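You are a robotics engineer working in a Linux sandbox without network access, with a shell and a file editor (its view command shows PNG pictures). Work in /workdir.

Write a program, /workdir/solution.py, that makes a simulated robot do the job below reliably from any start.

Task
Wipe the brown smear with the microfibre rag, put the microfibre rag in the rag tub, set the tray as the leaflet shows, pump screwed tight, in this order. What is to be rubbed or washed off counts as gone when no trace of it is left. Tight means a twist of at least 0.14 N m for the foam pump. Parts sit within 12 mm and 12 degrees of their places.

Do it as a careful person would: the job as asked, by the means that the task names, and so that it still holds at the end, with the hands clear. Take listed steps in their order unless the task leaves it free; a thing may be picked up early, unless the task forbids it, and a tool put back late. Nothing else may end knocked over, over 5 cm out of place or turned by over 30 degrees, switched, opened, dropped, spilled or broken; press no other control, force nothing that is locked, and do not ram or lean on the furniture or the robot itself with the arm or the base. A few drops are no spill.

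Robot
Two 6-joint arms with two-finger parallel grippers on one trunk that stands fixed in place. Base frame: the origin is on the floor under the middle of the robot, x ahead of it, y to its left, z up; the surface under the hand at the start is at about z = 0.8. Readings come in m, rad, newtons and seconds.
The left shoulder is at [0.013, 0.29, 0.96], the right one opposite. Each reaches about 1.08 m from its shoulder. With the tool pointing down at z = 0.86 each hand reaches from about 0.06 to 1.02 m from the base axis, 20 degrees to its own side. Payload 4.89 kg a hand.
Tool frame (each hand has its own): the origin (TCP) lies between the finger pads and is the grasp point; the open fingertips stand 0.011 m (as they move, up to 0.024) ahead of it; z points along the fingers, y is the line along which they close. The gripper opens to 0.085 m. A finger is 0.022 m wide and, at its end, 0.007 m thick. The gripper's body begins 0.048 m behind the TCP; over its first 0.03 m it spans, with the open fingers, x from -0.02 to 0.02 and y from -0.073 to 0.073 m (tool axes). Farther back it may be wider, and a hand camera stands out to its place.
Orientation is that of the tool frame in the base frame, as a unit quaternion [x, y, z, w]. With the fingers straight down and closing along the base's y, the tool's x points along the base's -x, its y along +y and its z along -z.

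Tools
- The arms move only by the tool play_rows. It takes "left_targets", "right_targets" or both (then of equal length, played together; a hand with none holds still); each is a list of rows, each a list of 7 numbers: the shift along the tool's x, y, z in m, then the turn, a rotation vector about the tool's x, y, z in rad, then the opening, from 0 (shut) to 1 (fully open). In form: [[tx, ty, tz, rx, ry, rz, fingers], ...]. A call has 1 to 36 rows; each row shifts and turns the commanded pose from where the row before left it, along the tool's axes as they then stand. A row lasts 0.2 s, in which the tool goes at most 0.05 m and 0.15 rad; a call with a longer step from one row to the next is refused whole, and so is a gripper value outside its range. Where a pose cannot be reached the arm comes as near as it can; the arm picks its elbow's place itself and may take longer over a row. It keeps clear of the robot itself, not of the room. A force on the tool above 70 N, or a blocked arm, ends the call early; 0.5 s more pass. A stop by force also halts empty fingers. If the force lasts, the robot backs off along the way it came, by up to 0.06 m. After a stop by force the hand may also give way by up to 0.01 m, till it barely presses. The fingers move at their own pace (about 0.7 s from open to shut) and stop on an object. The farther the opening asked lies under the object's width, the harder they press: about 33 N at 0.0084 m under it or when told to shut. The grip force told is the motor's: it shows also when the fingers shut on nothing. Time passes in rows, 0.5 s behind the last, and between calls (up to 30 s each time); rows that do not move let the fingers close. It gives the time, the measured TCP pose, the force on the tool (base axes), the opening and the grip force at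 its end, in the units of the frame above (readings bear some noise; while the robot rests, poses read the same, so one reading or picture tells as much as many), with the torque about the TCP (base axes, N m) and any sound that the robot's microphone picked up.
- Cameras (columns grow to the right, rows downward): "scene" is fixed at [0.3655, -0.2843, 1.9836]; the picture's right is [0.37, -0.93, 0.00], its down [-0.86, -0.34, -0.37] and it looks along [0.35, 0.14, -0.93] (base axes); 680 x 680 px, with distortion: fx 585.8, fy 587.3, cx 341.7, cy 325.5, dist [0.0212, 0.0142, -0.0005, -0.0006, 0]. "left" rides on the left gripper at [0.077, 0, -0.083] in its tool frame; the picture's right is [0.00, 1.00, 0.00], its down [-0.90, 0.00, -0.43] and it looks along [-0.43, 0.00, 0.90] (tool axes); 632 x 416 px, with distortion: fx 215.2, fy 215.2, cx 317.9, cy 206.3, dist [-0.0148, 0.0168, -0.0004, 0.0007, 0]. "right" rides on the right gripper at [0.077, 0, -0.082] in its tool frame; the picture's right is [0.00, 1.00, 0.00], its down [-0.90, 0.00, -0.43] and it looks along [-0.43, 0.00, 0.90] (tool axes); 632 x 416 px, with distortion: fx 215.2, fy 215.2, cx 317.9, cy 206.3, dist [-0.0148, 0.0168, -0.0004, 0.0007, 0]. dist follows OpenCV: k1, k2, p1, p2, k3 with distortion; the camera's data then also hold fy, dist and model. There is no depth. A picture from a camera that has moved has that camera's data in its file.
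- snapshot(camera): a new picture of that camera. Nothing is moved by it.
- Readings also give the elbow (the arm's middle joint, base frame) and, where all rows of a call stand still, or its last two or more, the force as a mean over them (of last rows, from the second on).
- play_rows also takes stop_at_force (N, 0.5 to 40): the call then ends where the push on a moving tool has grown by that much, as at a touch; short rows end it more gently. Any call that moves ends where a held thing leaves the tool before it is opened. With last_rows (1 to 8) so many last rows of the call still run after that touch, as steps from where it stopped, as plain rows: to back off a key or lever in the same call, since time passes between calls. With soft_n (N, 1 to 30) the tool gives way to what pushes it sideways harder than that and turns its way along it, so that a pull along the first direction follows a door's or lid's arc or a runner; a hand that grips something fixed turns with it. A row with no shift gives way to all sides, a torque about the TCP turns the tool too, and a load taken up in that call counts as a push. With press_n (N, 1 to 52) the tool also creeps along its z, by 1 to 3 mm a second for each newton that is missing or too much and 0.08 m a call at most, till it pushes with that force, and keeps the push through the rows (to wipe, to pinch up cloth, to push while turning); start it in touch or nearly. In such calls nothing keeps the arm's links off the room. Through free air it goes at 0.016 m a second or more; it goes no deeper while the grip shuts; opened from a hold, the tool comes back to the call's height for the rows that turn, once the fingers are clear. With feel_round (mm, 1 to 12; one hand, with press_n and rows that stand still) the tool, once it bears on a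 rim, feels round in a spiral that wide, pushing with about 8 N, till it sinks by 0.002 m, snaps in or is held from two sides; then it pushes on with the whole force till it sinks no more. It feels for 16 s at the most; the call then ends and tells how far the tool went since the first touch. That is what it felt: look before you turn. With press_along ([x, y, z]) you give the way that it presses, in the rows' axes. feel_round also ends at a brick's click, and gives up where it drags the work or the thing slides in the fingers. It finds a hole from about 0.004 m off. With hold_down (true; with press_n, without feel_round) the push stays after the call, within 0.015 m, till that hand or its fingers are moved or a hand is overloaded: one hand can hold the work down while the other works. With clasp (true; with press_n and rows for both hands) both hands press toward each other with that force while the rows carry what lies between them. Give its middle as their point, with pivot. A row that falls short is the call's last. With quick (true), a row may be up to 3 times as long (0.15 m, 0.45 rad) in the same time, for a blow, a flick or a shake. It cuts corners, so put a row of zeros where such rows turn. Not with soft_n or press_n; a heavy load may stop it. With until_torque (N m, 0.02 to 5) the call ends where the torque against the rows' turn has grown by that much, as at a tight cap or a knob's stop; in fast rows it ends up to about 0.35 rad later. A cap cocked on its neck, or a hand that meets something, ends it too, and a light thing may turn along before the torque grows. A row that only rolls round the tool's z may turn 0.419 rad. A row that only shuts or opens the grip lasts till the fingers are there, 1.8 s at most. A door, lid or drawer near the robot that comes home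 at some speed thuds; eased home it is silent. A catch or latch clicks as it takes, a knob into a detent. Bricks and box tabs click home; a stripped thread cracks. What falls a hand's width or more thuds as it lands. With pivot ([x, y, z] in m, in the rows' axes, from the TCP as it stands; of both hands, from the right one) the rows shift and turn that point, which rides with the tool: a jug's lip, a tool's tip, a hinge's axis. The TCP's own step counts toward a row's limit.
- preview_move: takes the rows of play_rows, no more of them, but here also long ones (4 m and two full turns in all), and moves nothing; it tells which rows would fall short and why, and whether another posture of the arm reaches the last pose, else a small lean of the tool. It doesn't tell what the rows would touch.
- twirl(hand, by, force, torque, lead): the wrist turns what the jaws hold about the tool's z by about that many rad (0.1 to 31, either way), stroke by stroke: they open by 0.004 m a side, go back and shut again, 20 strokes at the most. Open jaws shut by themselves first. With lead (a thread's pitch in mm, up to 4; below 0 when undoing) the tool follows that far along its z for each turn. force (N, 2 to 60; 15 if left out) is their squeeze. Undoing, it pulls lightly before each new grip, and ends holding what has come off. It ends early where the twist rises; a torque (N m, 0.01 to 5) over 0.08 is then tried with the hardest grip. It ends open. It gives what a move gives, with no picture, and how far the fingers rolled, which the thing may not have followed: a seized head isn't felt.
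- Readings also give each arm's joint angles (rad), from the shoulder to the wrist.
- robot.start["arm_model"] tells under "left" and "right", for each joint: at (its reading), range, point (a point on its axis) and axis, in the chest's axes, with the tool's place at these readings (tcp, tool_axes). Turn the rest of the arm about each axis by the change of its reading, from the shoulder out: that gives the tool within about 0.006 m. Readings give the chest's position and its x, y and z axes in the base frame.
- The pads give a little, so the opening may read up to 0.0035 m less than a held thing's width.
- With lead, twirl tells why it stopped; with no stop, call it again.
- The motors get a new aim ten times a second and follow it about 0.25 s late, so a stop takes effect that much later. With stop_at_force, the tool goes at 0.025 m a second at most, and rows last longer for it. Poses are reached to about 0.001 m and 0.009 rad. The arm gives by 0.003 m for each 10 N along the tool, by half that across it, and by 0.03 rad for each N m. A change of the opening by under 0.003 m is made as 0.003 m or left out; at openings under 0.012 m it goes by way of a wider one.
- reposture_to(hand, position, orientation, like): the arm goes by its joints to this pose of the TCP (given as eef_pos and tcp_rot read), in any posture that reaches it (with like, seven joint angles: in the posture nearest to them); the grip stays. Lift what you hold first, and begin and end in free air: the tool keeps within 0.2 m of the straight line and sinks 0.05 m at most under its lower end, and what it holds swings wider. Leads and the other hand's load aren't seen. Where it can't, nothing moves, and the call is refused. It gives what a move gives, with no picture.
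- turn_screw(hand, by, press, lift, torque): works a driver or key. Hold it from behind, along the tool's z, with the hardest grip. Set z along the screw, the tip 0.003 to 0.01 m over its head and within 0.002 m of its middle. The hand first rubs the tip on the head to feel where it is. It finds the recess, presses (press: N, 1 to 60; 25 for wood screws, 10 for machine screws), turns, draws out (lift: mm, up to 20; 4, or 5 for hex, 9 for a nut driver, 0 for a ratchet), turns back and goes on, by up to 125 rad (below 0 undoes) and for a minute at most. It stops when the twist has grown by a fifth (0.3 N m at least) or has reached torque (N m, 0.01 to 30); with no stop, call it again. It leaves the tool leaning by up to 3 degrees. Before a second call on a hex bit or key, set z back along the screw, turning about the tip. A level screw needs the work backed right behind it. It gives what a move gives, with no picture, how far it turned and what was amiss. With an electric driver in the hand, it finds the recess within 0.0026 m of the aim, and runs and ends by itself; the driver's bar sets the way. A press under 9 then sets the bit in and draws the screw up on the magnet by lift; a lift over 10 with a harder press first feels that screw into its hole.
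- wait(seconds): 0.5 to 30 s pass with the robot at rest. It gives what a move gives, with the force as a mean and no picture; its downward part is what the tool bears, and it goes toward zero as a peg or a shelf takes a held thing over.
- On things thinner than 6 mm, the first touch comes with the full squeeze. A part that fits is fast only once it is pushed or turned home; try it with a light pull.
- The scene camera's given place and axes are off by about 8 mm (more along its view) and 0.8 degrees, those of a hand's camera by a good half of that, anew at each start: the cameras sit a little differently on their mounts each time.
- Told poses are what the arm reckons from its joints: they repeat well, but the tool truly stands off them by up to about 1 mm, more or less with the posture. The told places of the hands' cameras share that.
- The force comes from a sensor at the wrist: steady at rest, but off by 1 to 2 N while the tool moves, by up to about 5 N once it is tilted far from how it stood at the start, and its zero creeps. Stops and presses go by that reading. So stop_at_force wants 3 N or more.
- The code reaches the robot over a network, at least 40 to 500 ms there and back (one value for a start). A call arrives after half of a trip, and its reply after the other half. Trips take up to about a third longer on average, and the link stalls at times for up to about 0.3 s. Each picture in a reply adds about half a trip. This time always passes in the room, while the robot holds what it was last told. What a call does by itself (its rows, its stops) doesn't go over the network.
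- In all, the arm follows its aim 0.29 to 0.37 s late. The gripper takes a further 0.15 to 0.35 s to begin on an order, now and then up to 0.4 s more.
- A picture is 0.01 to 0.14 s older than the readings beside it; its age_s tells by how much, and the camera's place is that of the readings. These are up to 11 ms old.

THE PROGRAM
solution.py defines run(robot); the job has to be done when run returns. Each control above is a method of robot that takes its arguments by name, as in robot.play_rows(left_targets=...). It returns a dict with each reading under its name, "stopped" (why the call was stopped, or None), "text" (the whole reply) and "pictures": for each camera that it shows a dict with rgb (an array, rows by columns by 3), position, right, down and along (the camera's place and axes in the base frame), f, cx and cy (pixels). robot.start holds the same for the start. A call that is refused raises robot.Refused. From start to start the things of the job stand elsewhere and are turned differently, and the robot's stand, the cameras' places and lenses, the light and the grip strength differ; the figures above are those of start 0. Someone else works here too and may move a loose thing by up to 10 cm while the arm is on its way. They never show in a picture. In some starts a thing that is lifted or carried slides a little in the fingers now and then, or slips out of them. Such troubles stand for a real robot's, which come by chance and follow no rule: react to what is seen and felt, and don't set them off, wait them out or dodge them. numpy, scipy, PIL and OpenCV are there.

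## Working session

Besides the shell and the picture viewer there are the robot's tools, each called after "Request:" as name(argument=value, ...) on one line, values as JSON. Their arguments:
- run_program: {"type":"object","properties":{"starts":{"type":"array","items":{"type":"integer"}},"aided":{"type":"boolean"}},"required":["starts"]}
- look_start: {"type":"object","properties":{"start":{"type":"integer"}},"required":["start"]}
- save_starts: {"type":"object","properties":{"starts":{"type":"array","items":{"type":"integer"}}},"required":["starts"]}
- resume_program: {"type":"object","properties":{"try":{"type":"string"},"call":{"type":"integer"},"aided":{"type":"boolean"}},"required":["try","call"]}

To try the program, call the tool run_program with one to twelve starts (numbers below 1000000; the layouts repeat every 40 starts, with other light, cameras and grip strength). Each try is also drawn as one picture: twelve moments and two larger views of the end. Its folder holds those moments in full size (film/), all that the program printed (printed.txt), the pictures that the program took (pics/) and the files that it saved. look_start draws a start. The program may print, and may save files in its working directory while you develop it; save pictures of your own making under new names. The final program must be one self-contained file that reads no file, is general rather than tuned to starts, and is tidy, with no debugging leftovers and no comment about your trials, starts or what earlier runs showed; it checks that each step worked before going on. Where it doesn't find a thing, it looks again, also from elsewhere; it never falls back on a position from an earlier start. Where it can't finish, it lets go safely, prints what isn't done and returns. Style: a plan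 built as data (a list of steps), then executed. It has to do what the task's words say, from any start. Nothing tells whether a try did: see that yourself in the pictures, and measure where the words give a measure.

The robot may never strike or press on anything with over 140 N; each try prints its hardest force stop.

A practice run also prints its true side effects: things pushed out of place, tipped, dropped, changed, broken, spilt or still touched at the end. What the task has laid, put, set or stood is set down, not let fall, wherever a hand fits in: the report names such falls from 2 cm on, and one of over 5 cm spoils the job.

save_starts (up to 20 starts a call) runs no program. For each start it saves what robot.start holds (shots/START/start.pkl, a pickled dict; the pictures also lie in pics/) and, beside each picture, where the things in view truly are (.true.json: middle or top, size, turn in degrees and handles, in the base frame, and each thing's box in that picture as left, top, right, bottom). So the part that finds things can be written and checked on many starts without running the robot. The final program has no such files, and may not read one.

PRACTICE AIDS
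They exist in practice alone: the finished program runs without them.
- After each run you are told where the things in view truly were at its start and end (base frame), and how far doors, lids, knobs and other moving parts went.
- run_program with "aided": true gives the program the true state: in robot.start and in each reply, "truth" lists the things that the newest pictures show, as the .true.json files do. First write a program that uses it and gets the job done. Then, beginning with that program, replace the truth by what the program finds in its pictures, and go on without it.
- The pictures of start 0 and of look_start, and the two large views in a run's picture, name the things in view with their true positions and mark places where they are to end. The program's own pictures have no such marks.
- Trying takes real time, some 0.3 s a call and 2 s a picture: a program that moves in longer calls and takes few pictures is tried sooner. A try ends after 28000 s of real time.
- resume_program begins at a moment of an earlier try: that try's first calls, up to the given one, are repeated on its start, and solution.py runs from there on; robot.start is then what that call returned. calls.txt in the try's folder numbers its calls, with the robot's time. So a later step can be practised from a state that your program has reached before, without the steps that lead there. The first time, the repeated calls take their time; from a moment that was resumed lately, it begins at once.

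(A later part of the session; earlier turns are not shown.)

```bash
cd /workdir; cat src/g_planning.py
```

```text
# ------------------------------------------------------------------ planning

STAND_OFF, LIFT, FINGER_ROOM = 0.085, 0.04, 0.0045
ANY_SIDE = np.radians(np.arange(0, 360, 15))
ENDS, SIDES = np.radians([0, 180]), np.radians([90, 270])
NO_LOAD = np.zeros((0, 4))
PARKED = {"left": shift(0.33, 0.25, 1.12) @ DOWN, "right": shift(0.36, -0.42, 1.12) @ DOWN}
PARKED_BALLS = {hand: Posture(hand, tool).balls(FULL_OPENING) for hand, tool in PARKED.items()}
# A cover is hooked over one side of the rim at a slant, drawn against it and levelled: its poses over its seat.
HOOKING = np.array([shift(0.027 + aside, 0, height) @ spin("y", slant) @ shift(-0.027) for aside, height, slant in (
    (.007, .021, .26), (.007, .01, .26), (-.002, .007, .26), (-.002, .0045, .26), (-.001, .0045, 0))])
COLLAR_GRIP, COLLAR_WIDTH, COLLAR_OPENING = shift(z=0.124) @ DOWN, 0.0366, 0.052


class Setback(Exception):
    """Something went wrong that another try may mend."""


class Grasps:
    """The ways to grip a kind of thing, as tool poses in its frame.

    Each grip gives its width, the turns about z that it allows, the height of the fingers'
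    lowest corner, how far they reach past the thing's axis, and a cost.
    """

    def __init__(self, kind, squeeze, *grips):
        self.squeeze, found = squeeze, []
        for width, turns, low, bite, cost in grips:
            turn, tilt = (a.ravel() for a in np.meshgrid(turns, np.radians(np.arange(-110, 111, 10))))
            height = low + bite * np.abs(np.cos(tilt)) + 0.011 * np.abs(np.sin(tilt))
            poses = shift(z=height) @ spin("z", turn) @ spin("y", tilt) @ DOWN @ shift(z=bite - fingertip(width))
            balls = apply(poses[:, None] @ shift(z=-np.linspace(0, 0.06, 7)), hand_balls(width + 2 * FINGER_ROOM))
            gaps = np.min([part.distance(balls.reshape(-1, 3)) for part in MODELS[kind].solids], axis=0)
            poses = poses[(gaps.reshape(balls.shape[:-1]) - BALL_RADII[:balls.shape[2]]).min((1, 2)) > 0.002]
            found.append((poses, np.full(len(poses), width), np.full(len(poses), cost)))
        self.poses, self.widths, self.costs = (np.concatenate(column) for column in zip(*found))


GRASPS = {
    "bottle": Grasps("bottle", .012, (.054, ANY_SIDE, .064, .01, 0), (.054, ANY_SIDE, .04, .012, .1)),
    "pump": Grasps("pump", .012, (COLLAR_WIDTH, ANY_SIDE, .09, .009, 0), (COLLAR_WIDTH, ANY_SIDE, .093, .005, .8),
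                   (.023, ANY_SIDE, .127, .006, 2.5), (.0314, ANY_SIDE, .143, .006, 3)),
    "dish": Grasps("dish", .007, (.055, SIDES, .0035, .004, 0), (.078, ENDS, .0035, .004, .2)),
    "soap": Grasps("soap", .007, (.0376, SIDES, .0135, .003, 0), (.0596, ENDS, .0135, .003, .1)),
    "glass": Grasps("glass", .005, (.05, ANY_SIDE, .05, .012, 0)),
    "cover": Grasps("cover", .004, (.058, ANY_SIDE, .0035, .004, 0)),
    "block": Grasps("block", .009, (.042, SIDES, .005, .006, 0)),
    **dict.fromkeys(("orange", "blue", "pink"), Grasps(
        "pink", .009, (.027, ANY_SIDE, .042, .012, 0), (.027, ANY_SIDE, .04, .005, .3)))}
STEADYING = Grasps("bottle", .012, *((.054, ANY_SIDE, low, .012, 0) for low in (.024, .032, .042)))

Transfer = namedtuple("Transfer", "cost hand grasp width goal")
NO_TRANSFER = Transfer(np.inf, None, None, None, None)


class Goal:
    """Where a thing is to go: any of some poses on a support or on the counter, `sink` deep within it."""

    def __init__(self, places, support=None, sink=0.0):
        self.places, self.support, self.sink, self.rise = places, support, sink, sink + 0.025

    @property
    def poses(self):
        return self.places if self.support is None else self.support.pose @ self.places

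    def met_by(self, thing):
        misses = np.array([thing.model.error(thing.pose, where) for where in self.poses])
        return not thing.lost and (misses < [0.007, 0.22 if thing.kind == "pump" else 0.135]).all(1).any()


def gazing(target, yaw, pitch, distance):
    """Tool poses whose camera sees a point, clear of the fingers, along `yaw` and `pitch` from straight down."""
    eyes = pose(target) @ spin("z", yaw) @ spin("y", -pitch) @ shift(z=distance) @ DOWN
    return eyes @ spin("y", 0.22) @ shift(-0.077, 0, 0.083)


def strain(hand, *tools):
    """The cost of how near to its limits the arm comes in the given batches of poses."""
    ease = np.min([Posture(hand, batch).ease for batch in np.broadcast_arrays(*tools)], axis=0)
    return np.where(ease > 0, 1.5 * (1 - ease) ** 2, np.inf)


def station_strain(hand, tools, rise):
    """The cost of gripping or letting go in these poses, of standing off from them and of rising."""
    slant = lean(tools @ DOWN)
    return (strain(hand, tools, tools @ shift(z=-STAND_OFF), shift(z=rise) @ tools)
            + np.where(slant < 1.45, 0.6 * slant * (1 + slant), np.inf) + 0.4 * (-tools[..., 2, 0]).clip(0))


def crowding(gaps, room=0.015):
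    """The cost of gaps to obstacles (the last axis) that are less than `room`."""
    return np.where(gaps.min(-1) > 0.001, np.sum((1 - gaps / room).clip(0) ** 2, -1), np.inf)


def apart(balls, others):
    """How far each set of one arm's balls stays from all the given sets of the other's."""
    big = BALL_RADII > 0.02
    gaps = cdist(balls[..., big, :].reshape(-1, 3), others[..., big, :].reshape(-1, 3))
    gaps = (gaps - np.resize(BALL_RADII[big], gaps.shape[1])).min(1)
    return (gaps.reshape(balls[..., big, 0].shape) - BALL_RADII[big]).min(-1)


class Planner:
    """Chooses grasps, resting places, viewpoints and ways that keep clear of the scene."""

    def __init__(self, scene, arms):
        self.scene, self.arms = scene, arms

    def gaps(self, hand, tools, width, but=()):
        """How far the arm would stay from the counter, the walls, each thing and, last, the other arm when parked."""
        balls = Posture(hand, tools).balls(width)
        return np.concatenate([self.scene.gaps(balls, 1.1 * BALL_RADII - 0.0007, but),
                               (apart(balls, PARKED_BALLS[other(hand)])[..., None] / 3 - 0.008).clip(max=FAR)], -1)

    def detour(self, hand, tools):
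        """The cost of getting from where the hand is to these poses."""
        here = self.arms.tool(hand)
        return (0.15 * np.abs(Posture(hand, tools).roll - Posture(hand, here).roll)
                + norm(tools[..., :3, 3] - here[:3, 3]))

    def station_crowding(self, hand, tools, widths, rise, but, support=None):
        """The cost of what the hand comes near to at a grasp. It may come close to what the thing rests on."""
        rooms = [0.004, 0.015, 0.015, *(0.004 if thing in (support, self.scene["tray"]) else 0.015
                                        for thing in self.scene.known(but)), 0.015]
        opened = tools[:, None] @ shift(z=-np.array([0, 0.02, 0.05, STAND_OFF]))
        shut = shift(z=[0, rise / 2, rise]) @ tools[:, None]
        widths = np.minimum(widths[:, None] + np.repeat([2 * FINGER_ROOM, 0], [4, 3]), FULL_OPENING)
        return 2 * crowding(self.gaps(hand, np.concatenate([opened, shut], 1), widths, but).min(1), np.array(rooms))

    def transfer(self, thing, start, goal):
        """The cheapest way to take a thing from a pose to a goal in a single grasp."""
        grasps, goals, best = GRASPS[thing.kind], goal.poses, NO_TRANSFER
        for hand in HANDS:
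            picks = start @ grasps.poses
            first = grasps.costs + station_strain(hand, picks, LIFT) + 0.3 * self.detour(hand, picks)
            usable = np.flatnonzero(first < best.cost)
            places = goals[:, None] @ grasps.poses[usable]
            costs = first[usable] + station_strain(hand, places, goal.rise)
            costs += 0.05 * np.abs(Posture(hand, places).roll - Posture(hand, picks[usable]).roll)
            live = costs.min(0) < best.cost
            if not live.any():
                continue
            costs[:, live] += self.station_crowding(hand, picks[usable[live]], grasps.widths[usable[live]], LIFT, [thing])
            order = np.argsort(costs.ravel())
            for chunk in np.split(order, range(150, 1501, 150))[:-1]:
                place, k = np.unravel_index(chunk[costs.ravel()[chunk] < best.cost], costs.shape)
                if len(k):
                    widths = grasps.widths[usable[k]]
                    totals = costs[place, k] + self.station_crowding(
                        hand, places[place, k], widths, goal.rise, [thing, *thing.riders], goal.support)
                    n = totals.argmin()
                    if totals[n] < best.cost:
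                        best = Transfer(totals[n], hand, grasps.poses[usable[k[n]]], widths[n], goal)
        return best

    def placement(self, hand, thing, goal):
        """Which of a goal's poses the held thing is best brought to."""
        tools = shift(z=0.003) @ goal.poses @ inverse(thing.pose) @ self.arms.tool(hand)
        widths = np.full(len(tools), self.arms.width(hand))
        costs = (station_strain(hand, tools, goal.rise) + self.detour(hand, tools)
                 + self.station_crowding(hand, tools, widths, goal.rise, [thing, *thing.riders], goal.support))
        if np.isinf(costs.min()) and (goal.support or len(costs) > 1):
            raise Setback(f"{thing} cannot be set down there as it is held")
        return costs.argmin()

    def way_out(self, hand, thing):
        """The shift that draws a lifted thing out from under what overhangs it. Mostly none is needed."""
        shares = np.linspace(0, 1, 13)[:, None]
        if self.scene.gaps(apply(pose(0.06 * shares * UP) @ thing.pose, thing.model.shell), 0.0, [thing]).min() > 0.002:
            return np.eye(4)
        draws = np.multiply.outer([0, 0.06, 0.09, 0.12], SPOKES[::2]).reshape(-1, 1, 3)
        moves = pose(np.concatenate([draws * shares, draws + 0.06 * shares * UP], 1))
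        tools = moves @ self.arms.tool(hand)
        gaps = np.concatenate([self.scene.gaps(apply(moves @ thing.pose, thing.model.shell), 0.0, [thing]),
                               self.gaps(hand, tools, self.arms.width(hand), [thing])], -1)
        costs = np.sum((1 - gaps / 0.012).clip(0) ** 4, (1, 2)) + strain(hand, tools).max(1) + norm(draws[:, 0])
        return pose(draws[costs.argmin(), 0])

    def hooking(self, hand, cover, glass, seat):
        """The tool's poses for hooking the held cover over a glass, from the side that suits the arm best."""
        sides = spin("z", ANY_SIDE[::2])[:, None]
        tools = seat @ sides @ HOOKING @ inverse(sides) @ inverse(cover.pose) @ self.arms.tool(hand)
        costs = (strain(hand, tools).max(1) + lean(tools[:, 0] @ DOWN)
                 + crowding(self.gaps(hand, tools, self.arms.width(hand), [cover, glass]).min(1)))
        return tools[costs.argmin()]

    def free_spots(self, thing, towards, count):
        """Roomy points of the counter near a given one, well away from the smear and from each other."""
        spots = GRID[::8, ::8].reshape(-1, 2)
        spots = spots[self.scene.on_counter(spots, thing.model.reach + 0.03) & (spots[:, 0] > 0.4)]
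        size = thing.model.reach if thing.kind in ("pump", "block") or not thing.upright else 0.03
        room = self.scene.gaps(np.c_[spots, np.full(len(spots), COUNTER + 0.02)][:, None], size + 0.04, [thing])
        costs = norm(spots - towards[:2]) + 0.5 * crowding(room[:, 1:] + 0.025, 0.06).clip(max=20)
        costs += 9.0 * (cdist(spots, self.scene.smear[::10]) < RAG_SWEEP + size + 0.01).any(1)
        for _ in range(count):
            spot = spots[costs.argmin()]
            costs += norm(spots - spot) < 0.12
            yield spot

    def resting_poses(self, model, rests, spot, turns):
        """Poses of a thing on a spot of the counter, in each of some ways to rest, turned all round."""
        poses = (spin("z", np.linspace(0, 2 * np.pi, turns, endpoint=False))[:, None] @ rests).reshape(-1, 4, 4)
        return model.grounded(pose(np.r_[spot, 0] - model.middle(poses)) @ poses, COUNTER)

    def relay(self, thing, goal):
        """The cheapest transfer to a resting place from which the goal can be reached, costed with that."""
        best = NO_TRANSFER
        for spot in self.free_spots(thing, (thing.middle + 2 * goal.poses[0, :3, 3]) / 3 * [0.7, 1, 1], 2):
            for rest in self.resting_poses(thing.model, thing.rests, spot, 8 if thing.model.symmetry else 1):
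                first = self.transfer(thing, thing.pose, Goal(rest[None]))
                if first.cost < best.cost:
                    cost = first.cost + self.transfer(thing, rest, goal).cost
                    best = first._replace(cost=cost) if cost < best.cost else best
        return best

    def opening(self, hand, tool, width):
        """The opening with which the fingers best keep clear of a thing and its neighbours."""
        widths = np.minimum(width + 2 * np.linspace(0.013, FINGER_ROOM, 5), FULL_OPENING)
        tools = np.broadcast_to(tool @ shift(z=-np.array([0, 0.02, 0.05])), (5, 3, 4, 4))
        return widths[np.argmin(np.sum((1 - self.gaps(hand, tools, widths[:, None]).min(1) / 0.012).clip(0) ** 2, -1))]

    def stance(self, hand, points, width, yaws=ANY_SIDE):
        """The cost and the orientation, leaning as little as may be, that best bring the tool to all the points."""
        yaw, tilt, side = (a.ravel() for a in np.meshgrid(yaws, np.radians([0, 8, 16, 24, 32]), ANY_SIDE[::3]))
        turns = pose(turn=tilt[:, None] * SPOKES[(side / ROUND[1]).round().astype(int)]) @ spin("z", yaw) @ DOWN
        tools = pose(points) @ turns[:, None]
        costs = (strain(hand, tools, shift(z=0.16) @ tools).max(1) + 4 * tilt ** 2 + 12 * turns[:, 2, 1] ** 2
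                 + crowding(self.gaps(hand, tools, width)[..., 1:].min(1), 0.03) + self.detour(hand, tools[:, 0]))
        return costs.min(), turns[costs.argmin()]

    def steadying(self, bottle):
        """The cost, the hand and the tool pose that best steady a bottle while the other hand screws the pump on."""
        def profile(balls):
            return np.stack([norm(balls[..., :2] - bottle[:2, 3]), balls[..., 2]], -1).reshape(-1, 2)

        but, options = [self.scene["bottle"], self.scene["pump"]], []
        above = bottle @ shift(z=0.017) @ spin("z", ANY_SIDE[::2]) @ COLLAR_GRIP
        swept = apply(shift(z=[0, 0.015, 0.03, 0.05]) @ above[0], hand_balls(COLLAR_OPENING))
        radii = BALL_RADII[:swept.shape[1]]
        for hand in HANDS:
            driver, tools = other(hand), bottle @ STEADYING.poses
            costs = (station_strain(hand, tools, 0.0) + strain(driver, above, shift(z=STAND_OFF - 0.01) @ above).min()
                     + crowding(self.gaps(driver, above, COLLAR_OPENING, but).min(0))
                     + self.station_crowding(hand, tools, STEADYING.widths, 0.0, but))
            balls = Posture(hand, tools).balls(0.054)
            between_arms = apart(balls, Posture(driver, above).balls(COLLAR_OPENING))
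            between_hands = (cdist(profile(balls), profile(swept)) - np.tile(radii, len(swept))).min(1)
            between_hands = (between_hands.reshape(len(tools), -1) - BALL_RADII).min(1)
            costs += 3 * crowding(np.c_[between_arms - 0.02, 3 * between_hands - 0.01], 0.05)
            options.append((costs.min(), hand, tools[costs.argmin()]))
        return min(options, key=lambda option: option[0])

    def viewpoint(self, hands, target, sides, pitch, distance, but=()):
        """A hand and a tool pose whose camera sees a point from about one of the given sides and this pitch."""
        side, slope, far, flip = (a.ravel() for a in np.meshgrid(
            ANY_SIDE, pitch + np.array([-0.17, 0, 0.17]), distance + np.array([0, 0.06, 0.12]), ENDS))
        tools = gazing(target, side + np.pi - flip, slope * np.cos(flip), far)
        eyes = apply(tools, np.array([[0.077, 0, -0.083]]))
        sight = target + (eyes - target) * np.linspace(0.05, 0.6, 12)[:, None]
        costs = (np.abs(wrap(side[:, None] - sides)).min(1) ** 2 + 4 * (slope - pitch) ** 2 + 4 * (far - distance)
                 + 2.0 * (self.scene.gaps(sight, 0.004, but)[:, 3:].min(-1) < 0))
        options = []
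        for hand in hands:
            totals = (costs + strain(hand, tools) + self.detour(hand, tools)
                      + crowding(self.gaps(hand, tools, FULL_OPENING) - 0.012, 0.025))
            if len(hands) == 1:
                totals += crowding(apart(Posture(hand, tools).balls(FULL_OPENING), self.arms.balls(other(hand)))[:, None] - 0.05, 0.05)
            options.append((totals.min(), hand, tools[totals.argmin()]))
        cost, hand, tool = min(options, key=lambda option: option[0])
        if np.isinf(cost):
            raise Setback("no camera can be brought there")
        return hand, tool

    def ways(self, hand, start, end, count):
        """Random ways that rise, cross in a bow while the tool turns, and sink."""
        low = min(start[2, 3], end[2, 3])
        height = low + np.where(np.arange(count) < 16, 0.02 * np.arange(count), RANDOM.uniform(0, 0.3, count))
        wild = np.arange(count)[:, None] >= 16
        share = np.linspace(0, 1, 25)
        places = start[:3, 3] + share[:, None] * (end - start)[:3, 3] + np.zeros((count, 1, 3))
        places[..., :2] += (4 * share * (1 - share))[:, None] * (wild * RANDOM.normal(size=(count, 2)) * 0.09)[:, None]
        places[..., 2] = height[:, None].clip(start[2, 3]) * (1 - share) + height[:, None].clip(end[2, 3]) * share
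        *_, z, w = Rotation.from_matrix((end @ inverse(start))[:3, :3]).as_quat()
        unrolled = Posture(hand, start).roll - Posture(hand, end).roll
        yaw = unrolled + wrap(2 * np.arctan2(z, w) - unrolled)
        progress = share ** np.exp(wild * RANDOM.normal(size=(count, 1)) * 0.3)
        rest = turn_of(inverse(start) @ spin("z", -yaw) @ end)
        crossing = spin("z", progress * yaw) @ start @ pose(turn=progress[..., None] * rest)
        crossing[..., :3, 3] = places
        legs = np.linspace(0, 1, 4, endpoint=False)[:, None, None]
        return np.concatenate([start + legs * (crossing[:, :1] - start), crossing,
                               end + legs[::-1] * (crossing[:, -1:] - end)], 1)

    def route(self, hand, end, load=NO_LOAD, but=()):
        """Poses, one row apart, that take the tool and its load (balls in its frame) clear of all to a pose."""
        start, width = self.arms.tool(hand), max(self.arms.opening[hand], min(self.arms.width(hand), FULL_OPENING))
        radii = np.r_[BALL_RADII, load[:, 3]]
        for count in (50, 200, 200):
            ways = self.ways(hand, start, end, count)
            posture = Posture(hand, ways)
            balls = posture.balls(width)
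            gaps = np.concatenate([self.scene.gaps(np.concatenate([balls, apply(ways, load[:, :3])], -2), radii, but),
                                   apart(balls, self.arms.balls(other(hand)))[..., None] / 2], -1)
            least = np.minimum(gaps[:, :1], gaps[:, -1:]).clip(max=0.012) - 0.003
            free = ((gaps > least).all((1, 2)) & (posture.ease > posture.ease[0, 0].clip(max=0) - 0.1).all(1)
                    & (np.abs(np.diff(posture.roll)) < 1.5).all(1))
            lengths = norm(np.diff(ways[..., :3, 3], axis=1)) + 0.1 * np.abs(np.diff(posture.roll))
            heights = ways[:, 1:, 2, 3] - COUNTER
            burden = (1 + 60 * np.sum((1 - gaps[:, 1:] / 0.033).clip(0) ** 2, -1) + (1 - posture.ease[:, 1:]) ** 2
                      + (20 * (heights - heights.min()) if len(load) else 40 * (0.14 - heights).clip(0)))
            costs = np.where(free, np.sum(lengths * burden, 1), np.inf)
            if free.any():
                way = ways[costs.argmin()]
                legs = [paced(leg, pace)[1:] for leg, pace in ((way[:5], 0.022), (way[4:-4], ROW_SHIFT), (way[-5:], 0.022))
                        if not np.allclose(leg[0], leg[-1], atol=1e-4)]
                return np.concatenate([way[:1], *legs])
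        raise Setback(f"no free way for the {hand} hand")
```

```bash
cd /workdir; cat src/h_skills.py
```

```text
# ------------------------------------------------------------------ skills

HANGING_RAG = np.array([(0, 0, .04, .045)] + [(x, y, .075, .03) for x in (-.04, .04) for y in (-.025, .025)])
SWEEP = [np.array([x, y, COUNTER]) for x, y in (
    (.6, -.3), (.9, -.3), (.9, -.6), (.6, -.65), (.4, -.35), (.6, .1), (.9, .1), (.85, .35), (.5, .3))]
TOUCH, COSTLY, RELAY_COST = 4.0, 3.5, 1.5
DITHERS = 0.002 * np.array([(0, 0), (1, 0), (-1, 0), (0, 1), (0, -1), (1, 1), (-1, -1), (1, -1), (-1, 1)])


def near(first, second, distance, angle):
    step = inverse(first) @ second
    return norm(step[:3, 3]) < distance and norm(turn_of(step)) < angle


class Worker:
    """Looking, taking, carrying and setting down, each checked as it is done.

    One hand works at a time: `hand` holds the thing `held` in the pose `grip`, or the rag.
    """

    def __init__(self, robot, kinds):
        self.arms, self.scene = Arms(robot), Scene(kinds)
        self.planner = Planner(self.scene, self.arms)
        self.hand = self.held = self.grip = self.origin = None
        self.has_rag = False

    def carried(self, hand):
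        return [self.held, *self.held.riders] if self.held and hand == self.hand else []

    def after_move(self, stopped):
        """Keep track of what is held. Passes on why the move was stopped."""
        thing, slipped = self.held, "left the tool" in (stopped or "")
        if thing:
            thing.move_to(self.arms.tool(self.hand) @ self.grip)
            if slipped or not self.arms.grips(self.hand):
                thing.move_to(thing.model.grounded(thing.pose, COUNTER))
                thing.lost, self.held = True, None
                raise Setback(f"{thing} has slipped out of the fingers")
        if self.has_rag and (slipped or self.arms.width(self.hand) < 0.0012):
            self.has_rag = False
            raise Setback("the rag has slipped out of the fingers")
        return stopped

    def go(self, hand, *targets, **options):
        return self.after_move(self.arms.go(hand, *targets, **options))

    def travel(self, hand, end):
        """Take a hand, with what it holds, through free air to a pose."""
        carried = self.carried(hand)
        shells = [apply(inverse(self.arms.tool(hand)) @ thing.pose, thing.model.shell) for thing in carried]
        load = np.vstack([HANGING_RAG if self.has_rag and hand == self.hand else NO_LOAD]
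                         + [np.c_[shell, np.zeros(len(shell))] for shell in shells])
        if near(self.arms.tool(hand), end, 0.002, 0.02):
            return
        stopped = self.after_move(self.arms.follow(hand, self.planner.route(hand, end, load, carried)))
        if stopped or not near(self.arms.tool(hand), end, 0.015, 0.06):
            raise Setback(f"the {hand} hand did not get where it should ({stopped})")

    def make_way_for(self, hand):
        self.travel(other(hand), PARKED[other(hand)])

    def look(self, hand):
        view = self.arms.view(hand)
        self.scene.review(view, but=self.carried(self.hand))
        return view

    def inspect(self, target, sides=ANY_SIDE, pitch=0.15, distance=0.3, but=()):
        """Bring a free hand's camera to look at a point."""
        busy = self.held or self.has_rag
        hand, tool = self.planner.viewpoint([other(self.hand)] if busy else HANDS, target, sides, pitch, distance, but)
        if not busy:
            self.make_way_for(hand)
        self.travel(hand, tool)
        return self.look(hand)

    def find(self, thing):
        """Look for a thing from three sides where it was, or else all over the counter. Gives the last views."""
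        for spot in [None] * (thing.pose is not None) + SWEEP:
            thing.lost = True
            if spot is None or self.scene.locate(thing, [self.inspect(spot, pitch=0.3)], tumbled=True):
                views = [self.inspect(thing.middle, side, 0.5, 0.22, [thing]) for side in np.radians([180, 300, 60])]
                if self.scene.locate(thing, views, tumbled=True):
                    return views
        raise Setback(f"{thing} is nowhere to be seen")

    def read_label(self, thing):
        """Look at a labelled thing from the side till it is clear which way it faces."""
        for k in range(3):
            if not thing.model.label or not thing.upright or thing.lost or front_of(thing.votes)[1] < 0.06:
                return
            edges = heading(-thing.pose[:3, 0]) + np.array([-1, 1]) * (LABEL_SPAN + 0.5 * k)
            self.scene.track(thing, self.inspect(thing.middle, edges, 0.8, 0.2, [thing]))

    def approach(self, thing, transfer):
        """Stand off from a grasp and look. Says whether the thing is as the grasp was planned for."""
        hand, tool = transfer.hand, thing.pose @ transfer.grasp
        self.make_way_for(hand)
        self.arms.opening[hand] = self.planner.opening(hand, tool, transfer.width)
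        self.travel(hand, tool @ shift(z=-STAND_OFF))
        return self.scene.track(thing, self.look(hand)) and near(tool, thing.pose @ transfer.grasp, 0.008, 0.1)

    def close_on(self, hand, thing, tool, width, squeeze):
        """Advance from the stand-off and grip a thing, or back off again if it is not there."""
        self.arms.go(hand, tool @ shift(z=-STAND_OFF), tool @ shift(z=-0.065), pace=0.02)
        trouble = self.arms.go(hand, tool, pace=0.005, stop_at_force=TOUCH)
        opening = self.arms.opening[hand]
        if not trouble:
            self.arms.set_fingers(hand, width - squeeze)
            if self.arms.grips(hand) and abs(self.arms.width(hand) - width) < 0.005:
                return
            trouble = f"the fingers stand {self.arms.width(hand):.4f} m apart"
        self.withdraw(hand, opening)
        raise Setback(f"{thing} was not gripped: {trouble}")

    def withdraw(self, hand, opening):
        self.arms.set_fingers(hand, opening)
        self.arms.go(hand, self.arms.tool(hand) @ shift(z=-STAND_OFF), pace=0.025)

    def take(self, thing, transfer):
        hand = transfer.hand
        self.close_on(hand, thing, thing.pose @ transfer.grasp, transfer.width, GRASPS[thing.kind].squeeze)
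        self.hand, self.held, self.grip = hand, thing, inverse(transfer.grasp)
        self.origin = thing.pose
        for support in self.scene.known():
            support.riders = [rider for rider in support.riders if rider is not thing]
        self.go(hand, shift(z=LIFT) @ self.arms.tool(hand), pace=0.015)
        self.check_grip(self.look(hand))
        drawn = self.planner.way_out(hand, thing) @ self.arms.tool(hand)
        if not near(drawn, self.arms.tool(hand), 0.002, 0.02):
            self.go(hand, drawn, pace=0.01)

    def check_grip(self, view):
        """Measure how the held thing sits in the fingers."""
        self.scene.track_in_hand(self.held, view)
        self.grip = inverse(view.tool) @ self.held.pose

    def hover(self, goal):
        """Bring the held thing over a goal as both are seen from there. Gives the pose it is to sink to."""
        hand, thing = self.hand, self.held
        for _ in range(4):
            place = self.planner.placement(hand, thing, goal)
            self.travel(hand, shift(z=goal.rise) @ goal.poses[place] @ inverse(self.grip))
            view = self.look(hand)
            self.check_grip(view)
            if goal.support and not self.scene.track(goal.support, view):
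                raise Setback(f"{goal.support} is not where it was")
            if near(shift(z=goal.rise) @ goal.poses[place], thing.pose, 0.01, 0.1):
                return goal.poses[place]
        raise Setback(f"{thing} does not stay still in the fingers")

    def lower(self, goal, where):
        """Lower the held thing till it bears, trying round its place if it catches. Says whether it is down."""
        hand, thing, tool = self.hand, self.held, where @ inverse(self.grip)
        hooked = thing.kind == "cover" and goal.support
        if hooked:
            first, *rest = self.planner.hooking(hand, thing, goal.support, where)
            self.go(hand, first, pace=0.012)
            self.go(hand, *rest, pace=0.002, stop_at_force=2 * TOUCH)
            self.go(hand, shift(z=0.004) @ tool, pace=0.002, stop_at_force=TOUCH)
        else:
            self.go(hand, shift(z=goal.rise - 0.005) @ tool, shift(z=goal.sink + 0.008) @ tool, pace=0.012)
        dithers = DITHERS if goal.sink and not hooked else DITHERS[:1]
        for k, dither in enumerate(dithers):
            height = thing.pose[2, 3] - where[2, 3] + 0.005
            if k:
                self.go(hand, shift(z=0.005) @ self.arms.tool(hand), shift(*dither, height) @ tool, pace=0.005)
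            self.go(hand, shift(*dither, -0.014) @ tool, pace=0.002 + max(height - 0.025, 0) / 40, stop_at_force=TOUCH)
            if thing.pose[2, 3] - where[2, 3] < (0.03 if not goal.support else 0.009 if thing.kind == "pump" else 0.006):
                return True
            print(f"{thing} has caught {thing.pose[2, 3] - where[2, 3]:.3f} m above its place")
        self.go(hand, shift(z=goal.rise) @ tool, pace=0.015)
        return False

    def put(self, goal):
        """Set the held thing down at a goal, let go and see how it stands."""
        hand, thing = self.hand, self.held
        for _ in range(3):
            where = self.hover(goal)
            if self.lower(goal, where):
                break
        else:
            raise Setback(f"{thing} will not go down into its place")
        thing.move_to(where)
        self.held = None
        if goal.support:
            goal.support.riders.append(thing)
        self.withdraw(hand, self.planner.opening(hand, self.arms.tool(hand), self.arms.width(hand)))
        self.scene.track(thing, self.look(hand))

    def bring(self, thing, goal):
        """Bring a thing to a goal, by way of a resting place where one grasp cannot do it."""
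        for _ in range(8):
            for needed in (goal.support, thing):
                if needed and needed.lost:
                    self.find(needed)
            if goal.support and not goal.support.upright:
                raise Setback(f"{goal.support} has fallen over")
            self.read_label(thing)
            if goal.met_by(thing):
                return
            transfer = self.planner.transfer(thing, thing.pose, goal)
            if transfer.cost > COSTLY:
                relay = self.planner.relay(thing, goal)
                transfer = relay if relay.cost + RELAY_COST < transfer.cost else transfer
            mover, transfer = (thing, transfer) if np.isfinite(transfer.cost) else self.obstacle_to(thing)
            if self.approach(mover, transfer):
                self.take(mover, transfer)
                self.put(transfer.goal)
        raise Setback(f"{thing} does not end up in its place")

    def obstacle_to(self, thing):
        """The nearest loose neighbour of a thing that cannot be gripped, and a transfer that puts it aside."""
        seated = [rider for support in self.scene.known() for rider in support.riders]
        for neighbour in sorted(self.scene.known([thing, *seated]), key=lambda rival: norm(rival.middle - thing.middle)):
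            if neighbour.kind in GRASPS and norm(neighbour.middle - thing.middle) < 0.12:
                transfer = self.planner.transfer(neighbour, neighbour.pose, self.aside(neighbour, 2))
                if np.isfinite(transfer.cost):
                    return neighbour, transfer
        raise Setback(f"there is no way to grip {thing}")

    def aside(self, thing, count):
        """A goal on the free counter near a thing. One that is held may also rest as it was found."""
        rests, turns = ([*thing.rests, self.origin], 24) if self.held else (thing.rests, 8)
        return Goal(np.concatenate([self.planner.resting_poses(thing.model, np.array(rests), spot, turns)
                                    for spot in self.planner.free_spots(thing, thing.middle, count)]))

    def drag(self, thing, way):
        """Draw the tray or the tub over the counter, with the fingers inside its leading wall."""
        start, ahead = thing.middle, way / norm(way)
        points = thing.pose[:3, 3] + 0.034 * UP + np.arange(0, 0.2, 0.001)[:, None] * ahead
        gaps = thing.model.solids[0].distance(apply(inverse(thing.pose), points - 0.02 * UP))
        first, last = points[np.argmax(gaps < 0.028)], points[np.argmax(gaps < 0.011)] + way
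        cost, turn, hand = min((self.planner.stance(hand, [first], 0.03, heading(way) + ENDS) + (hand,) for hand in HANDS),
                               key=lambda option: option[0])
        if np.isinf(cost):
            raise Setback(f"there is no way to reach into {thing}")
        self.make_way_for(hand)
        self.arms.opening[hand] = 0.03
        self.travel(hand, pose(first + 0.06 * UP) @ turn)
        if self.scene.track(thing, self.look(hand)) and norm(thing.middle - start) < 0.008:
            if not self.go(hand, pose(first) @ turn, pace=0.005, stop_at_force=TOUCH):
                self.go(hand, pose(last) @ turn, pace=0.005, stop_at_force=15)
                thing.move_to(shift(*(way + self.arms.tool(hand)[:3, 3] - last)[:2]) @ thing.pose)
            self.go(hand, pose(0.1 * UP - 0.01 * ahead) @ self.arms.tool(hand), pace=0.02)
            self.scene.track(thing, self.look(hand))
        return thing.middle - start
```

```bash
cd /workdir; cat src/i_job.py
```

```text
# ------------------------------------------------------------------ the job

KINDS = {"tray": "tray", "leaflet": "leaflet", "tub": "tub", "stand": "stand", "bottle": "bottle",
         "block": "block", "dish": "dish", "soap": "soap", "pump": "pump",
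         "orange miniature": "orange", "blue miniature": "blue", "pink miniature": "pink",
         "right glass": "glass", "left glass": "glass", "right cover": "cover", "left cover": "cover"}

# Each part's place: on what, where on it, and how deep within it.
SEATS = {
    "bottle": ("tray", shift(*BOTTLE_MARK, TRAY_FLOOR), 0.0),
    "pump": ("bottle", shift(z=0.021), 0.104),
    "dish": ("tray", shift(z=TRAY_FLOOR), 0.0),
    "soap": ("dish", shift(z=DISH_FLOOR), 0.012),
    "right glass": ("tray", shift(GLASS_MARK[0], -GLASS_MARK[1], TRAY_FLOOR), 0.0),
    "left glass": ("tray", shift(*GLASS_MARK, TRAY_FLOOR), 0.0),
    "right cover": ("right glass", shift(z=0.071), 0.014),
    "left cover": ("left glass", shift(z=0.071), 0.014),
    "block": ("tray", shift(*BLOCK_MARK, TRAY_FLOOR), 0.0),
    "orange miniature": ("block", shift(0, HOLE_PITCH, HOLE_FLOOR), 0.019),
    "blue miniature": ("block", shift(0, 0, HOLE_FLOOR), 0.019),
    "pink miniature": ("block", shift(0, -HOLE_PITCH, HOLE_FLOOR), 0.019),
}
LOOSE_PARTS = [name for name in SEATS if name != "pump"]

# Views of the whole counter (hand, x, y, yaw, pitch), and of the tray (hand, yaw, pitch).
OVERVIEW = [("left", .45, .25, 0, .07), ("right", .48, -.45, 0, .07), ("right", .89, -.58, 0, .45),
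            ("right", .85, -.25, -.17, .42), ("left", .87, .28, .09, .45), ("left", .83, .05, .17, .42)]
TRAY_VIEWS = [("left", 1.22, .15), ("left", -1.4, .32), ("right", -1.22, .15), ("right", 1.4, .32)]

RAG_PAINTS, RAG_OPENING, RAG_ROOM = ("rag", "purple", "leaf"), 0.06, 0.025
PINCH_HEIGHT, RAG_CARRIED = COUNTER + 0.03, COUNTER + 0.17
LANE, WIPING_PUSH = 0.025, 8.0
SCREWING_PUSH, TIGHT, ROLL_RANGE = 10.0, 0.25, 2.8
THREAD_PITCH, THREAD_TURN = 0.004, 3 * np.pi


def raised(points, height):
    points = np.asarray(points)
    return np.concatenate([points, np.full(points.shape[:-1] + (1,), height)], -1)


class Job(Worker):
    """The steps of the job. Each can be tried again after a setback, and ends only when seen to be done."""

    def __init__(self, robot):
        super().__init__(robot, KINDS)
        self.rag, self.screwed = None, 0.0
        self.dragged = {"tray": np.zeros(3), "tub": np.zeros(3)}

    def survey(self):
        """Calibrate the cameras on the tray, and find the counter's edges, the things, the smear and the rag."""
        scene, tray, views = self.scene, self.scene["tray"], []

        def gaze(hand, tool):
            if len(views) > 1:
                self.make_way_for(hand)
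            self.travel(hand, tool)
            views.append(self.arms.view(hand))

        for hand, x, y, yaw, pitch in OVERVIEW:
            self.arms.opening[hand] = FULL_OPENING
            gaze(hand, gazing((x, y, COUNTER), yaw, pitch, 0.43))
        scene.measure_counter(views)
        scene.locate(tray, views)
        if tray.pose is None:
            raise Setback("the tray is not to be seen")
        scene.locate(scene["leaflet"], views)
        for hand, yaw, pitch in TRAY_VIEWS:
            leans = np.linspace(0, 0.6, 7)
            tools = pose(tray.middle) @ spin("y", -leans) @ gazing((0, 0, 0), yaw, pitch, 0.32)
            gaze(hand, tools[np.argmin(2 * leans + strain(hand, tools))])
        close = views[len(OVERVIEW):]
        tray.move_to(calibrate(views, marks_aligned(close, tray.pose)))
        scene.measure_counter(views[:len(OVERVIEW)])
        for thing in list(scene.things.values())[1:]:
            scene.locate(thing, views)
        scene.locate_smear(views)
        self.rag = scene.patch_of(close, RAG_PAINTS, COUNTER + 0.012, but=[tray])
        if not len(scene.smear) or not len(self.rag):
            raise Setback("the smear or the rag is not to be seen")
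        views.clear()
        for thing in scene.things.values():
            if thing.lost:
                self.find(thing)

    def gap_to_smear(self, thing, poses):
        """How near a thing in these poses comes to the smear, seen from above."""
        points = apply(inverse(poses), raised(self.scene.smear[::3], COUNTER + 0.01))
        gaps = np.min([part.distance(points.reshape(-1, 3)) for part in thing.model.solids], axis=0)
        return gaps.reshape(points.shape[:-1]).min(-1)

    def clear_smear(self):
        """Move aside what stands on the smear, or so near that the rag would sweep it along."""
        scene = self.scene
        for _ in range(12):
            loose = [thing for thing in scene.known() if thing.kind in GRASPS
                     and self.gap_to_smear(thing, thing.pose) < RAG_SWEEP]
            if loose:
                thing = max(loose, key=lambda thing: thing.model.height)
                self.bring(thing, self.aside(thing, 2))
                continue
            scene.locate_smear([self.inspect(raised(scene.smear.mean(0), COUNTER))])
            covering = [scene[name] for name in self.dragged if self.gap_to_smear(scene[name], scene[name].pose) < 0.012]
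            if covering:
                self.dragged[covering[0].name] += self.drag(covering[0], self.way_off_smear(covering[0]))
            elif all(self.gap_to_smear(thing, thing.pose) >= RAG_SWEEP for thing in scene.known() if thing.kind in GRASPS):
                return
        raise Setback("the smear cannot be got clear")

    def way_off_smear(self, thing):
        """The short pull that takes the tray or the tub farthest from the smear without meeting anything."""
        ways = 0.04 * SPOKES[::5 if thing.name == "tray" else 45] @ thing.pose[:3, :3].T
        moved = pose(ways) @ thing.pose
        shells = apply(moved, thing.model.corners)
        free = self.scene.gaps(shells, 0.0, [thing])[:, 1:].min(-1) > 0.005
        return ways[np.argmax(free + self.gap_to_smear(thing, moved))]

    def see_rag(self, view):
        self.rag = self.scene.patch_of([view], RAG_PAINTS, COUNTER + 0.015, but=[self.scene["tray"], self.scene["tub"]])
        return len(self.rag) > 300

    def find_rag(self):
        for spot in [raised(self.rag.mean(0), COUNTER)] * bool(len(self.rag)) + [self.scene["tray"].middle] + SWEEP[::-1]:
            if self.see_rag(self.inspect(spot, distance=0.38)):
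                return
        raise Setback("the rag is nowhere to be seen")

    def plan_pinch(self):
        """The hand, and the tool's pose, for pinching the rag across its middle and taking it to the tub."""
        middle = self.rag.mean(0)
        along = heading(np.linalg.svd(self.rag - middle, full_matrices=False)[2][0])
        inner = self.rag[np.argsort(norm(self.rag - middle))[[0, 20, 50, 90, 140, 200]]]
        options = []
        for hand in HANDS:
            onward = self.planner.stance(hand, [raised(self.scene["tub"].middle[:2], PINCH_HEIGHT + 0.02)], 0.03)[0]
            for point in raised(inner, PINCH_HEIGHT):
                cost, turn = self.planner.stance(hand, [point], RAG_OPENING, along + ENDS)
                options.append((cost + onward + 20 * norm(point[:2] - middle), hand, pose(point) @ turn))
        cost, hand, tool = min(options, key=lambda option: option[0])
        if np.isinf(cost):
            raise Setback("the rag is out of reach")
        return hand, tool

    def take_rag(self):
        """Pinch the rag up from wherever it lies."""
        for _ in range(5):
            if self.has_rag:
                return
            if len(self.rag) <= 300:
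                self.find_rag()
            hand, tool = self.plan_pinch()
            middle = self.rag.mean(0)
            self.make_way_for(hand)
            self.arms.opening[hand] = RAG_OPENING
            self.travel(hand, shift(z=0.15) @ tool)
            if not self.see_rag(self.look(hand)) or norm(self.rag.mean(0) - middle) > 0.02:
                continue
            self.go(hand, shift(z=0.025) @ tool, pace=0.025)
            self.go(hand, shift(z=-0.025) @ tool, pace=0.004, stop_at_force=TOUCH)
            self.arms.set_fingers(hand, 0.0, rows=9, press_n=5, press_along=(-tool[2, :3]).tolist())
            self.hand, self.has_rag, self.rag = hand, True, self.rag[:1]
            self.go(hand, shift(z=RAG_CARRIED - PINCH_HEIGHT) @ tool, pace=0.025)
        raise Setback("the rag could not be taken")

    def lanes(self, stain):
        """The ends of strokes that cover a stain and keep clear of the things round it."""
        grid = GRID.reshape(-1, 2)
        grid = grid[norm(grid - stain.mean(0)) < 0.2]
        grid = grid[cdist(grid, stain[::3]).min(1) < 0.02]
        grid = grid[self.scene.gaps(raised(grid, COUNTER + 0.015)[:, None], 0.0)[:, 1:].min(-1) > RAG_ROOM]
        low, high = stain[:, 0].min(), stain[:, 0].max()
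        count = int((high - low) / LANE) + 1
        lanes = [grid[np.abs(grid[:, 0] - low - (k + 0.5) / count * (high - low)) < GRID_STEP] for k in range(count)]
        return [lane[[lane[:, 1].argmin(), lane[:, 1].argmax()]] for lane in lanes if len(lane)]

    def rub(self, stain):
        """Press the rag on the counter and go to and fro over a stain, lane by lane and back again."""
        hand, lanes = self.hand, self.lanes(stain)
        if not lanes:
            raise Setback("the rag cannot be brought to what is left of the smear")
        points = np.concatenate([stain.mean(0)[None]] + [lane[[0, 1, 0]] for lane in lanes + lanes[::-1]] + [stain.mean(0)[None]])
        cost, turn = self.planner.stance(hand, raised(np.concatenate(lanes), PINCH_HEIGHT), 0.01)
        if np.isinf(cost):
            raise Setback("the smear is out of reach")
        start = pose(raised(points[0], PINCH_HEIGHT)) @ turn
        self.make_way_for(hand)
        self.travel(hand, shift(z=RAG_CARRIED - PINCH_HEIGHT) @ start)
        self.go(hand, shift(z=0.025) @ start, pace=0.025)
        self.go(hand, shift(z=-0.02) @ start, pace=0.004, stop_at_force=TOUCH)
        strokes = pose(raised(points[1:], self.arms.tool(hand)[2, 3])) @ turn
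        stopped = self.go(hand, *strokes, pace=0.02, press_n=WIPING_PUSH, press_along=(-turn[2, :3]).tolist())
        self.go(hand, shift(z=RAG_CARRIED - PINCH_HEIGHT) @ self.arms.tool(hand), pace=0.025)
        if stopped:
            raise Setback(f"the wiping was cut short: {stopped}")

    def over_tub(self):
        """Bring the rag over the middle of the tub, along its length. Gives the pose for letting go."""
        tub = self.scene["tub"]
        point = raised(tub.middle[:2], PINCH_HEIGHT + 0.02)
        yaws = heading(tub.pose[:3, 0]) + np.add.outer(ENDS, [-0.3, 0, 0.3]).ravel()
        cost, turn = self.planner.stance(self.hand, [point], 0.05, yaws)
        if np.isinf(cost):
            raise Setback("the tub is out of reach")
        self.make_way_for(self.hand)
        self.travel(self.hand, pose(raised(point[:2], RAG_CARRIED + 0.01)) @ turn)
        return pose(point) @ turn

    def wipe_smear(self):
        """Rub till the other hand's camera finds no trace."""
        stain = self.scene.smear
        for _ in range(2):
            self.take_rag()
            self.rub(stain)
            self.over_tub()
            stain = self.scene.traces(self.inspect(raised(self.scene.smear.mean(0), COUNTER), pitch=0.3))
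            if not len(stain):
                self.scene.smear = stain
                return
        raise Setback("traces of the smear are left")

    def stow_rag(self):
        """Lower the rag into the tub and see that it lies within the rim."""
        tub = self.scene["tub"]
        for _ in range(4):
            self.take_rag()
            tool, aimed = self.over_tub(), tub.middle
            if not self.scene.track(tub, self.look(self.hand)):
                self.find(tub)
            if norm(tub.middle - aimed) > 0.01:
                continue
            self.go(self.hand, shift(z=0.03) @ tool, pace=0.015)
            self.go(self.hand, tool, pace=0.005, stop_at_force=TOUCH)
            self.has_rag = False
            self.arms.set_fingers(self.hand, 0.05)
            self.go(self.hand, shift(z=0.12) @ tool, pace=0.015)
            view = self.inspect(tub.middle, pitch=0.0)
            if self.scene.track(tub, view) and self.see_rag(view):
                offsets = np.abs(apply(inverse(tub.pose), raised(self.rag, COUNTER)))[:, :2]
                if np.mean((offsets < tub.model.corners.max(0)[:2]).all(1)) > 0.9:
                    return
        raise Setback("the rag does not lie in the tub")

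    def put_back(self, name):
        """Draw the tray or the tub back if it had to make way for the wiping."""
        for _ in range(3):
            if norm(self.dragged[name]) < 0.02:
                return
            self.dragged[name] += self.drag(self.scene[name], -self.dragged[name])
        raise Setback(f"the {name} is not back in its place")

    def goal_of(self, name):
        support, place, sink = SEATS[name]
        places = place @ spin("z", ANY_SIDE) if name == "pump" else self.scene[name].model.alike(place)
        return Goal(places, self.scene[support], sink)

    def seat(self, name, goal=None):
        """Bring a part to its place, after what it rests on."""
        thing, goal = self.scene[name], goal or self.goal_of(name)
        if goal.support.name in SEATS and name != "pump":
            self.seat(goal.support.name)
        self.bring(thing, goal)
        if thing.model.symmetry == 2 and (inverse(goal.poses[0]) @ thing.pose)[0, 0] < 0:
            thing.pose = thing.pose @ spin("z", np.pi)

    def stand_bottle(self):
        """Stand the bottle on its mark or, if the hands could not screw the pump on there, nearer on the tray."""
        tray = self.scene["tray"]
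        places = shift(BOTTLE_MARK[0] - np.array([0, 0.04, 0.08, 0.12]), 0, TRAY_FLOOR)
        costs = [self.planner.steadying(tray.pose @ place)[0] + 3 * bool(k) + 0.3 * k for k, place in enumerate(places)]
        self.seat("bottle", Goal(places[[np.argmin(costs)]], tray))

    def insert_pump(self):
        """Take a close look at how the pump lies, and at its stand if that is near, and put it in the bottle."""
        pump, stand = self.scene["pump"], self.scene["stand"]
        self.stand_bottle()
        self.screwed, views = 0.0, self.find(pump)
        if norm(stand.middle - pump.middle) < 0.13:
            self.scene.locate(stand, views)
        self.seat("pump")

    def screw_pump(self):
        """One hand steadies the bottle; the other turns the collar, stroke by stroke, till it is tight."""
        bottle, pump = self.scene["bottle"], self.scene["pump"]
        if not self.goal_of("pump").met_by(pump) or not bottle.upright:
            self.insert_pump()
        cost, hand, tool = self.planner.steadying(bottle.pose)
        if np.isinf(cost):
            raise Setback("the two hands cannot get at the bottle")
        driver, aimed = other(hand), bottle.pose
        self.travel(driver, PARKED[driver])
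        self.arms.opening[hand] = opening = self.planner.opening(hand, tool, 0.054)
        self.travel(hand, tool @ shift(z=-STAND_OFF))
        if not self.scene.track(bottle, self.look(hand)) or norm((bottle.pose - aimed)[:3, 3]) > 0.008:
            raise Setback("the bottle is not where it was")
        self.close_on(hand, bottle, pose((bottle.pose - aimed)[:3, 3]) @ tool, 0.054, STEADYING.squeeze)
        try:
            self.tighten(driver)
        finally:
            self.withdraw(hand, opening)
            self.travel(hand, PARKED[hand])

    def collar_grip(self, hand, sense):
        """The grip on the collar, with the nozzle clear of the fingers, that leaves most room to turn; and that room."""
        bottle, pump = self.scene["bottle"], self.scene["pump"]
        foot = raised(bottle.pose[:2, 3], pump.pose[2, 3])
        tools = pose(foot) @ spin("z", heading(pump.pose[:3, 0]) + ENDS) @ COLLAR_GRIP
        rooms = ROLL_RANGE - sense * Posture(hand, tools).roll
        best = np.argmax(rooms * (rooms < 2 * ROLL_RANGE))
        return tools[best], rooms[best]

    def stroke(self, hand, angle, screwing):
        """Grip the collar, turn it by up to an angle and let go. Gives the turn made and the twist at its end.

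        When `screwing`, the hand follows the thread and stops at a good twist. Else it holds the pump clear of it.
        """
        arms, pump = self.arms, self.scene["pump"]
        tool, room = self.collar_grip(hand, np.sign(angle))
        self.travel(hand, tool @ shift(z=-STAND_OFF))
        self.close_on(hand, pump, tool, COLLAR_WIDTH, GRASPS["pump"].squeeze)
        start, idle = arms.tool(hand), arms.torque(hand)[2]
        angle = np.clip(angle, -room, room)
        angles = np.r_[0, 0, 0, np.linspace(0, angle, int(abs(angle) / ROW_TURN) + 2)]
        if screwing:
            stopped = arms.follow(hand, spin("z", angles) @ shift(z=angles * THREAD_PITCH / (2 * np.pi)),
                                  press_n=SCREWING_PUSH, until_torque=TIGHT)
            for _ in range(12 * bool(stopped)):
                arms.follow(hand, spin("z", np.array([0, 0.02, 0.02, 0.02])))
                if arms.torque(hand)[2] - idle > TIGHT:
                    break
        else:
            arms.follow(hand, shift(z=np.r_[0, np.full(len(angles) - 2, -0.007), 0]) @ spin("z", np.r_[angles[1:], angle]))
        twist = arms.torque(hand)[2] - idle
        turned = Posture(hand, arms.tool(hand)).roll - Posture(hand, start).roll
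        pump.move_to(arms.tool(hand) @ inverse(start) @ pump.pose)
        self.withdraw(hand, COLLAR_OPENING)
        return turned, twist

    def aim_nozzle(self, hand):
        """Turn the loose pump so that the thread will leave its nozzle at the front."""
        bottle, pump = self.scene["bottle"], self.scene["pump"]
        for _ in range(4):
            self.travel(hand, self.collar_grip(hand, 1)[0] @ shift(z=-STAND_OFF))
            pump.votes = 0.1 * pump.votes
            if not self.scene.track(pump, self.look(hand)):
                raise Setback("the pump is not in the bottle")
            amiss = wrap(heading(pump.pose[:3, 0]) - heading(bottle.pose[:3, 0]) - THREAD_TURN)
            if self.screwed or abs(amiss) < 0.06:
                return
            self.stroke(hand, amiss, screwing=False)

    def tighten(self, hand):
        """Screw the pump home. If it binds early, undo it and begin again."""
        self.arms.opening[hand] = COLLAR_OPENING
        self.aim_nozzle(hand)
        for _ in range(10):
            turned, twist = self.stroke(hand, THREAD_TURN, screwing=True)
            self.screwed += turned
            if twist > TIGHT and self.screwed > THREAD_TURN - 1.0:
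                print(f"the pump is tight after {self.screwed:.1f} rad, under a twist of {twist:.2f} N m")
                return
            if twist > TIGHT:
                while self.screwed > 0.1:
                    self.screwed += min(self.stroke(hand, -self.screwed, screwing=True)[0], -0.1)
                self.screwed = 0.0
                raise Setback("the pump has bound before it was home")
        raise Setback("the pump does not get tight")

    def check_tray(self):
        """Look at the finished tray from two sides, and mend what is amiss."""
        for side in (np.pi - 0.9, np.pi + 0.9):
            view = self.inspect(self.scene["tray"].middle, side, 0.45, 0.33)
            for name in ("tray", *SEATS):
                if self.scene.agreement(self.scene[name], view)[1] > 0.4:
                    self.scene.track(self.scene[name], view)
        for name in LOOSE_PARTS:
            self.seat(name)

    def let_go(self):
        """Set down whatever is held, on the free counter or else where it was taken from."""
        if self.held:
            try:
                self.put(self.aside(self.held, 4))
            except Setback:
                if self.held:
                    self.put(Goal(self.origin[None]))

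    def park(self):
        self.let_go()
        if self.has_rag:
            self.stow_rag()
        for hand in sorted(HANDS, key=lambda hand: self.arms.tool(hand)[2, 3]):
            self.travel(hand, PARKED[hand])


Step = namedtuple("Step", "purpose action arguments", defaults=[()])
PLAN = [
    Step("find the things", Job.survey),
    Step("clear the smear", Job.clear_smear),
    Step("wipe the smear", Job.wipe_smear),
    Step("put the rag in the tub", Job.stow_rag),
    Step("leave the tub in its place", Job.put_back, ("tub",)),
    Step("leave the tray in its place", Job.put_back, ("tray",)),
    Step("stand the bottle on the tray", Job.stand_bottle),
    Step("put the pump in the bottle", Job.insert_pump),
    Step("screw the pump tight", Job.screw_pump),
    *(Step(f"put the {name} in its place", Job.seat, (name,)) for name in LOOSE_PARTS),
    Step("check the tray", Job.check_tray),
    Step("clear the hands", Job.park),
]
TRIES = 4


def carry_out(job, step):
    """Try a step till it is done. Says whether it is."""
    for _ in range(TRIES):
        try:
            job.let_go()
            step.action(job, *step.arguments)
            print(f"done: {step.purpose}")
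            return True
        except (Setback, job.arms.robot.Refused) as setback:
            print(f"setback ({step.purpose}): {setback}")
    return False


def run(robot):
    job, undone = Job(robot), []
    for step in PLAN:
        if (PLAN[0] in undone and step is not PLAN[-1]) or not carry_out(job, step):
            undone.append(step)
    for step in undone:
        print(f"NOT DONE: {step.purpose}")
```

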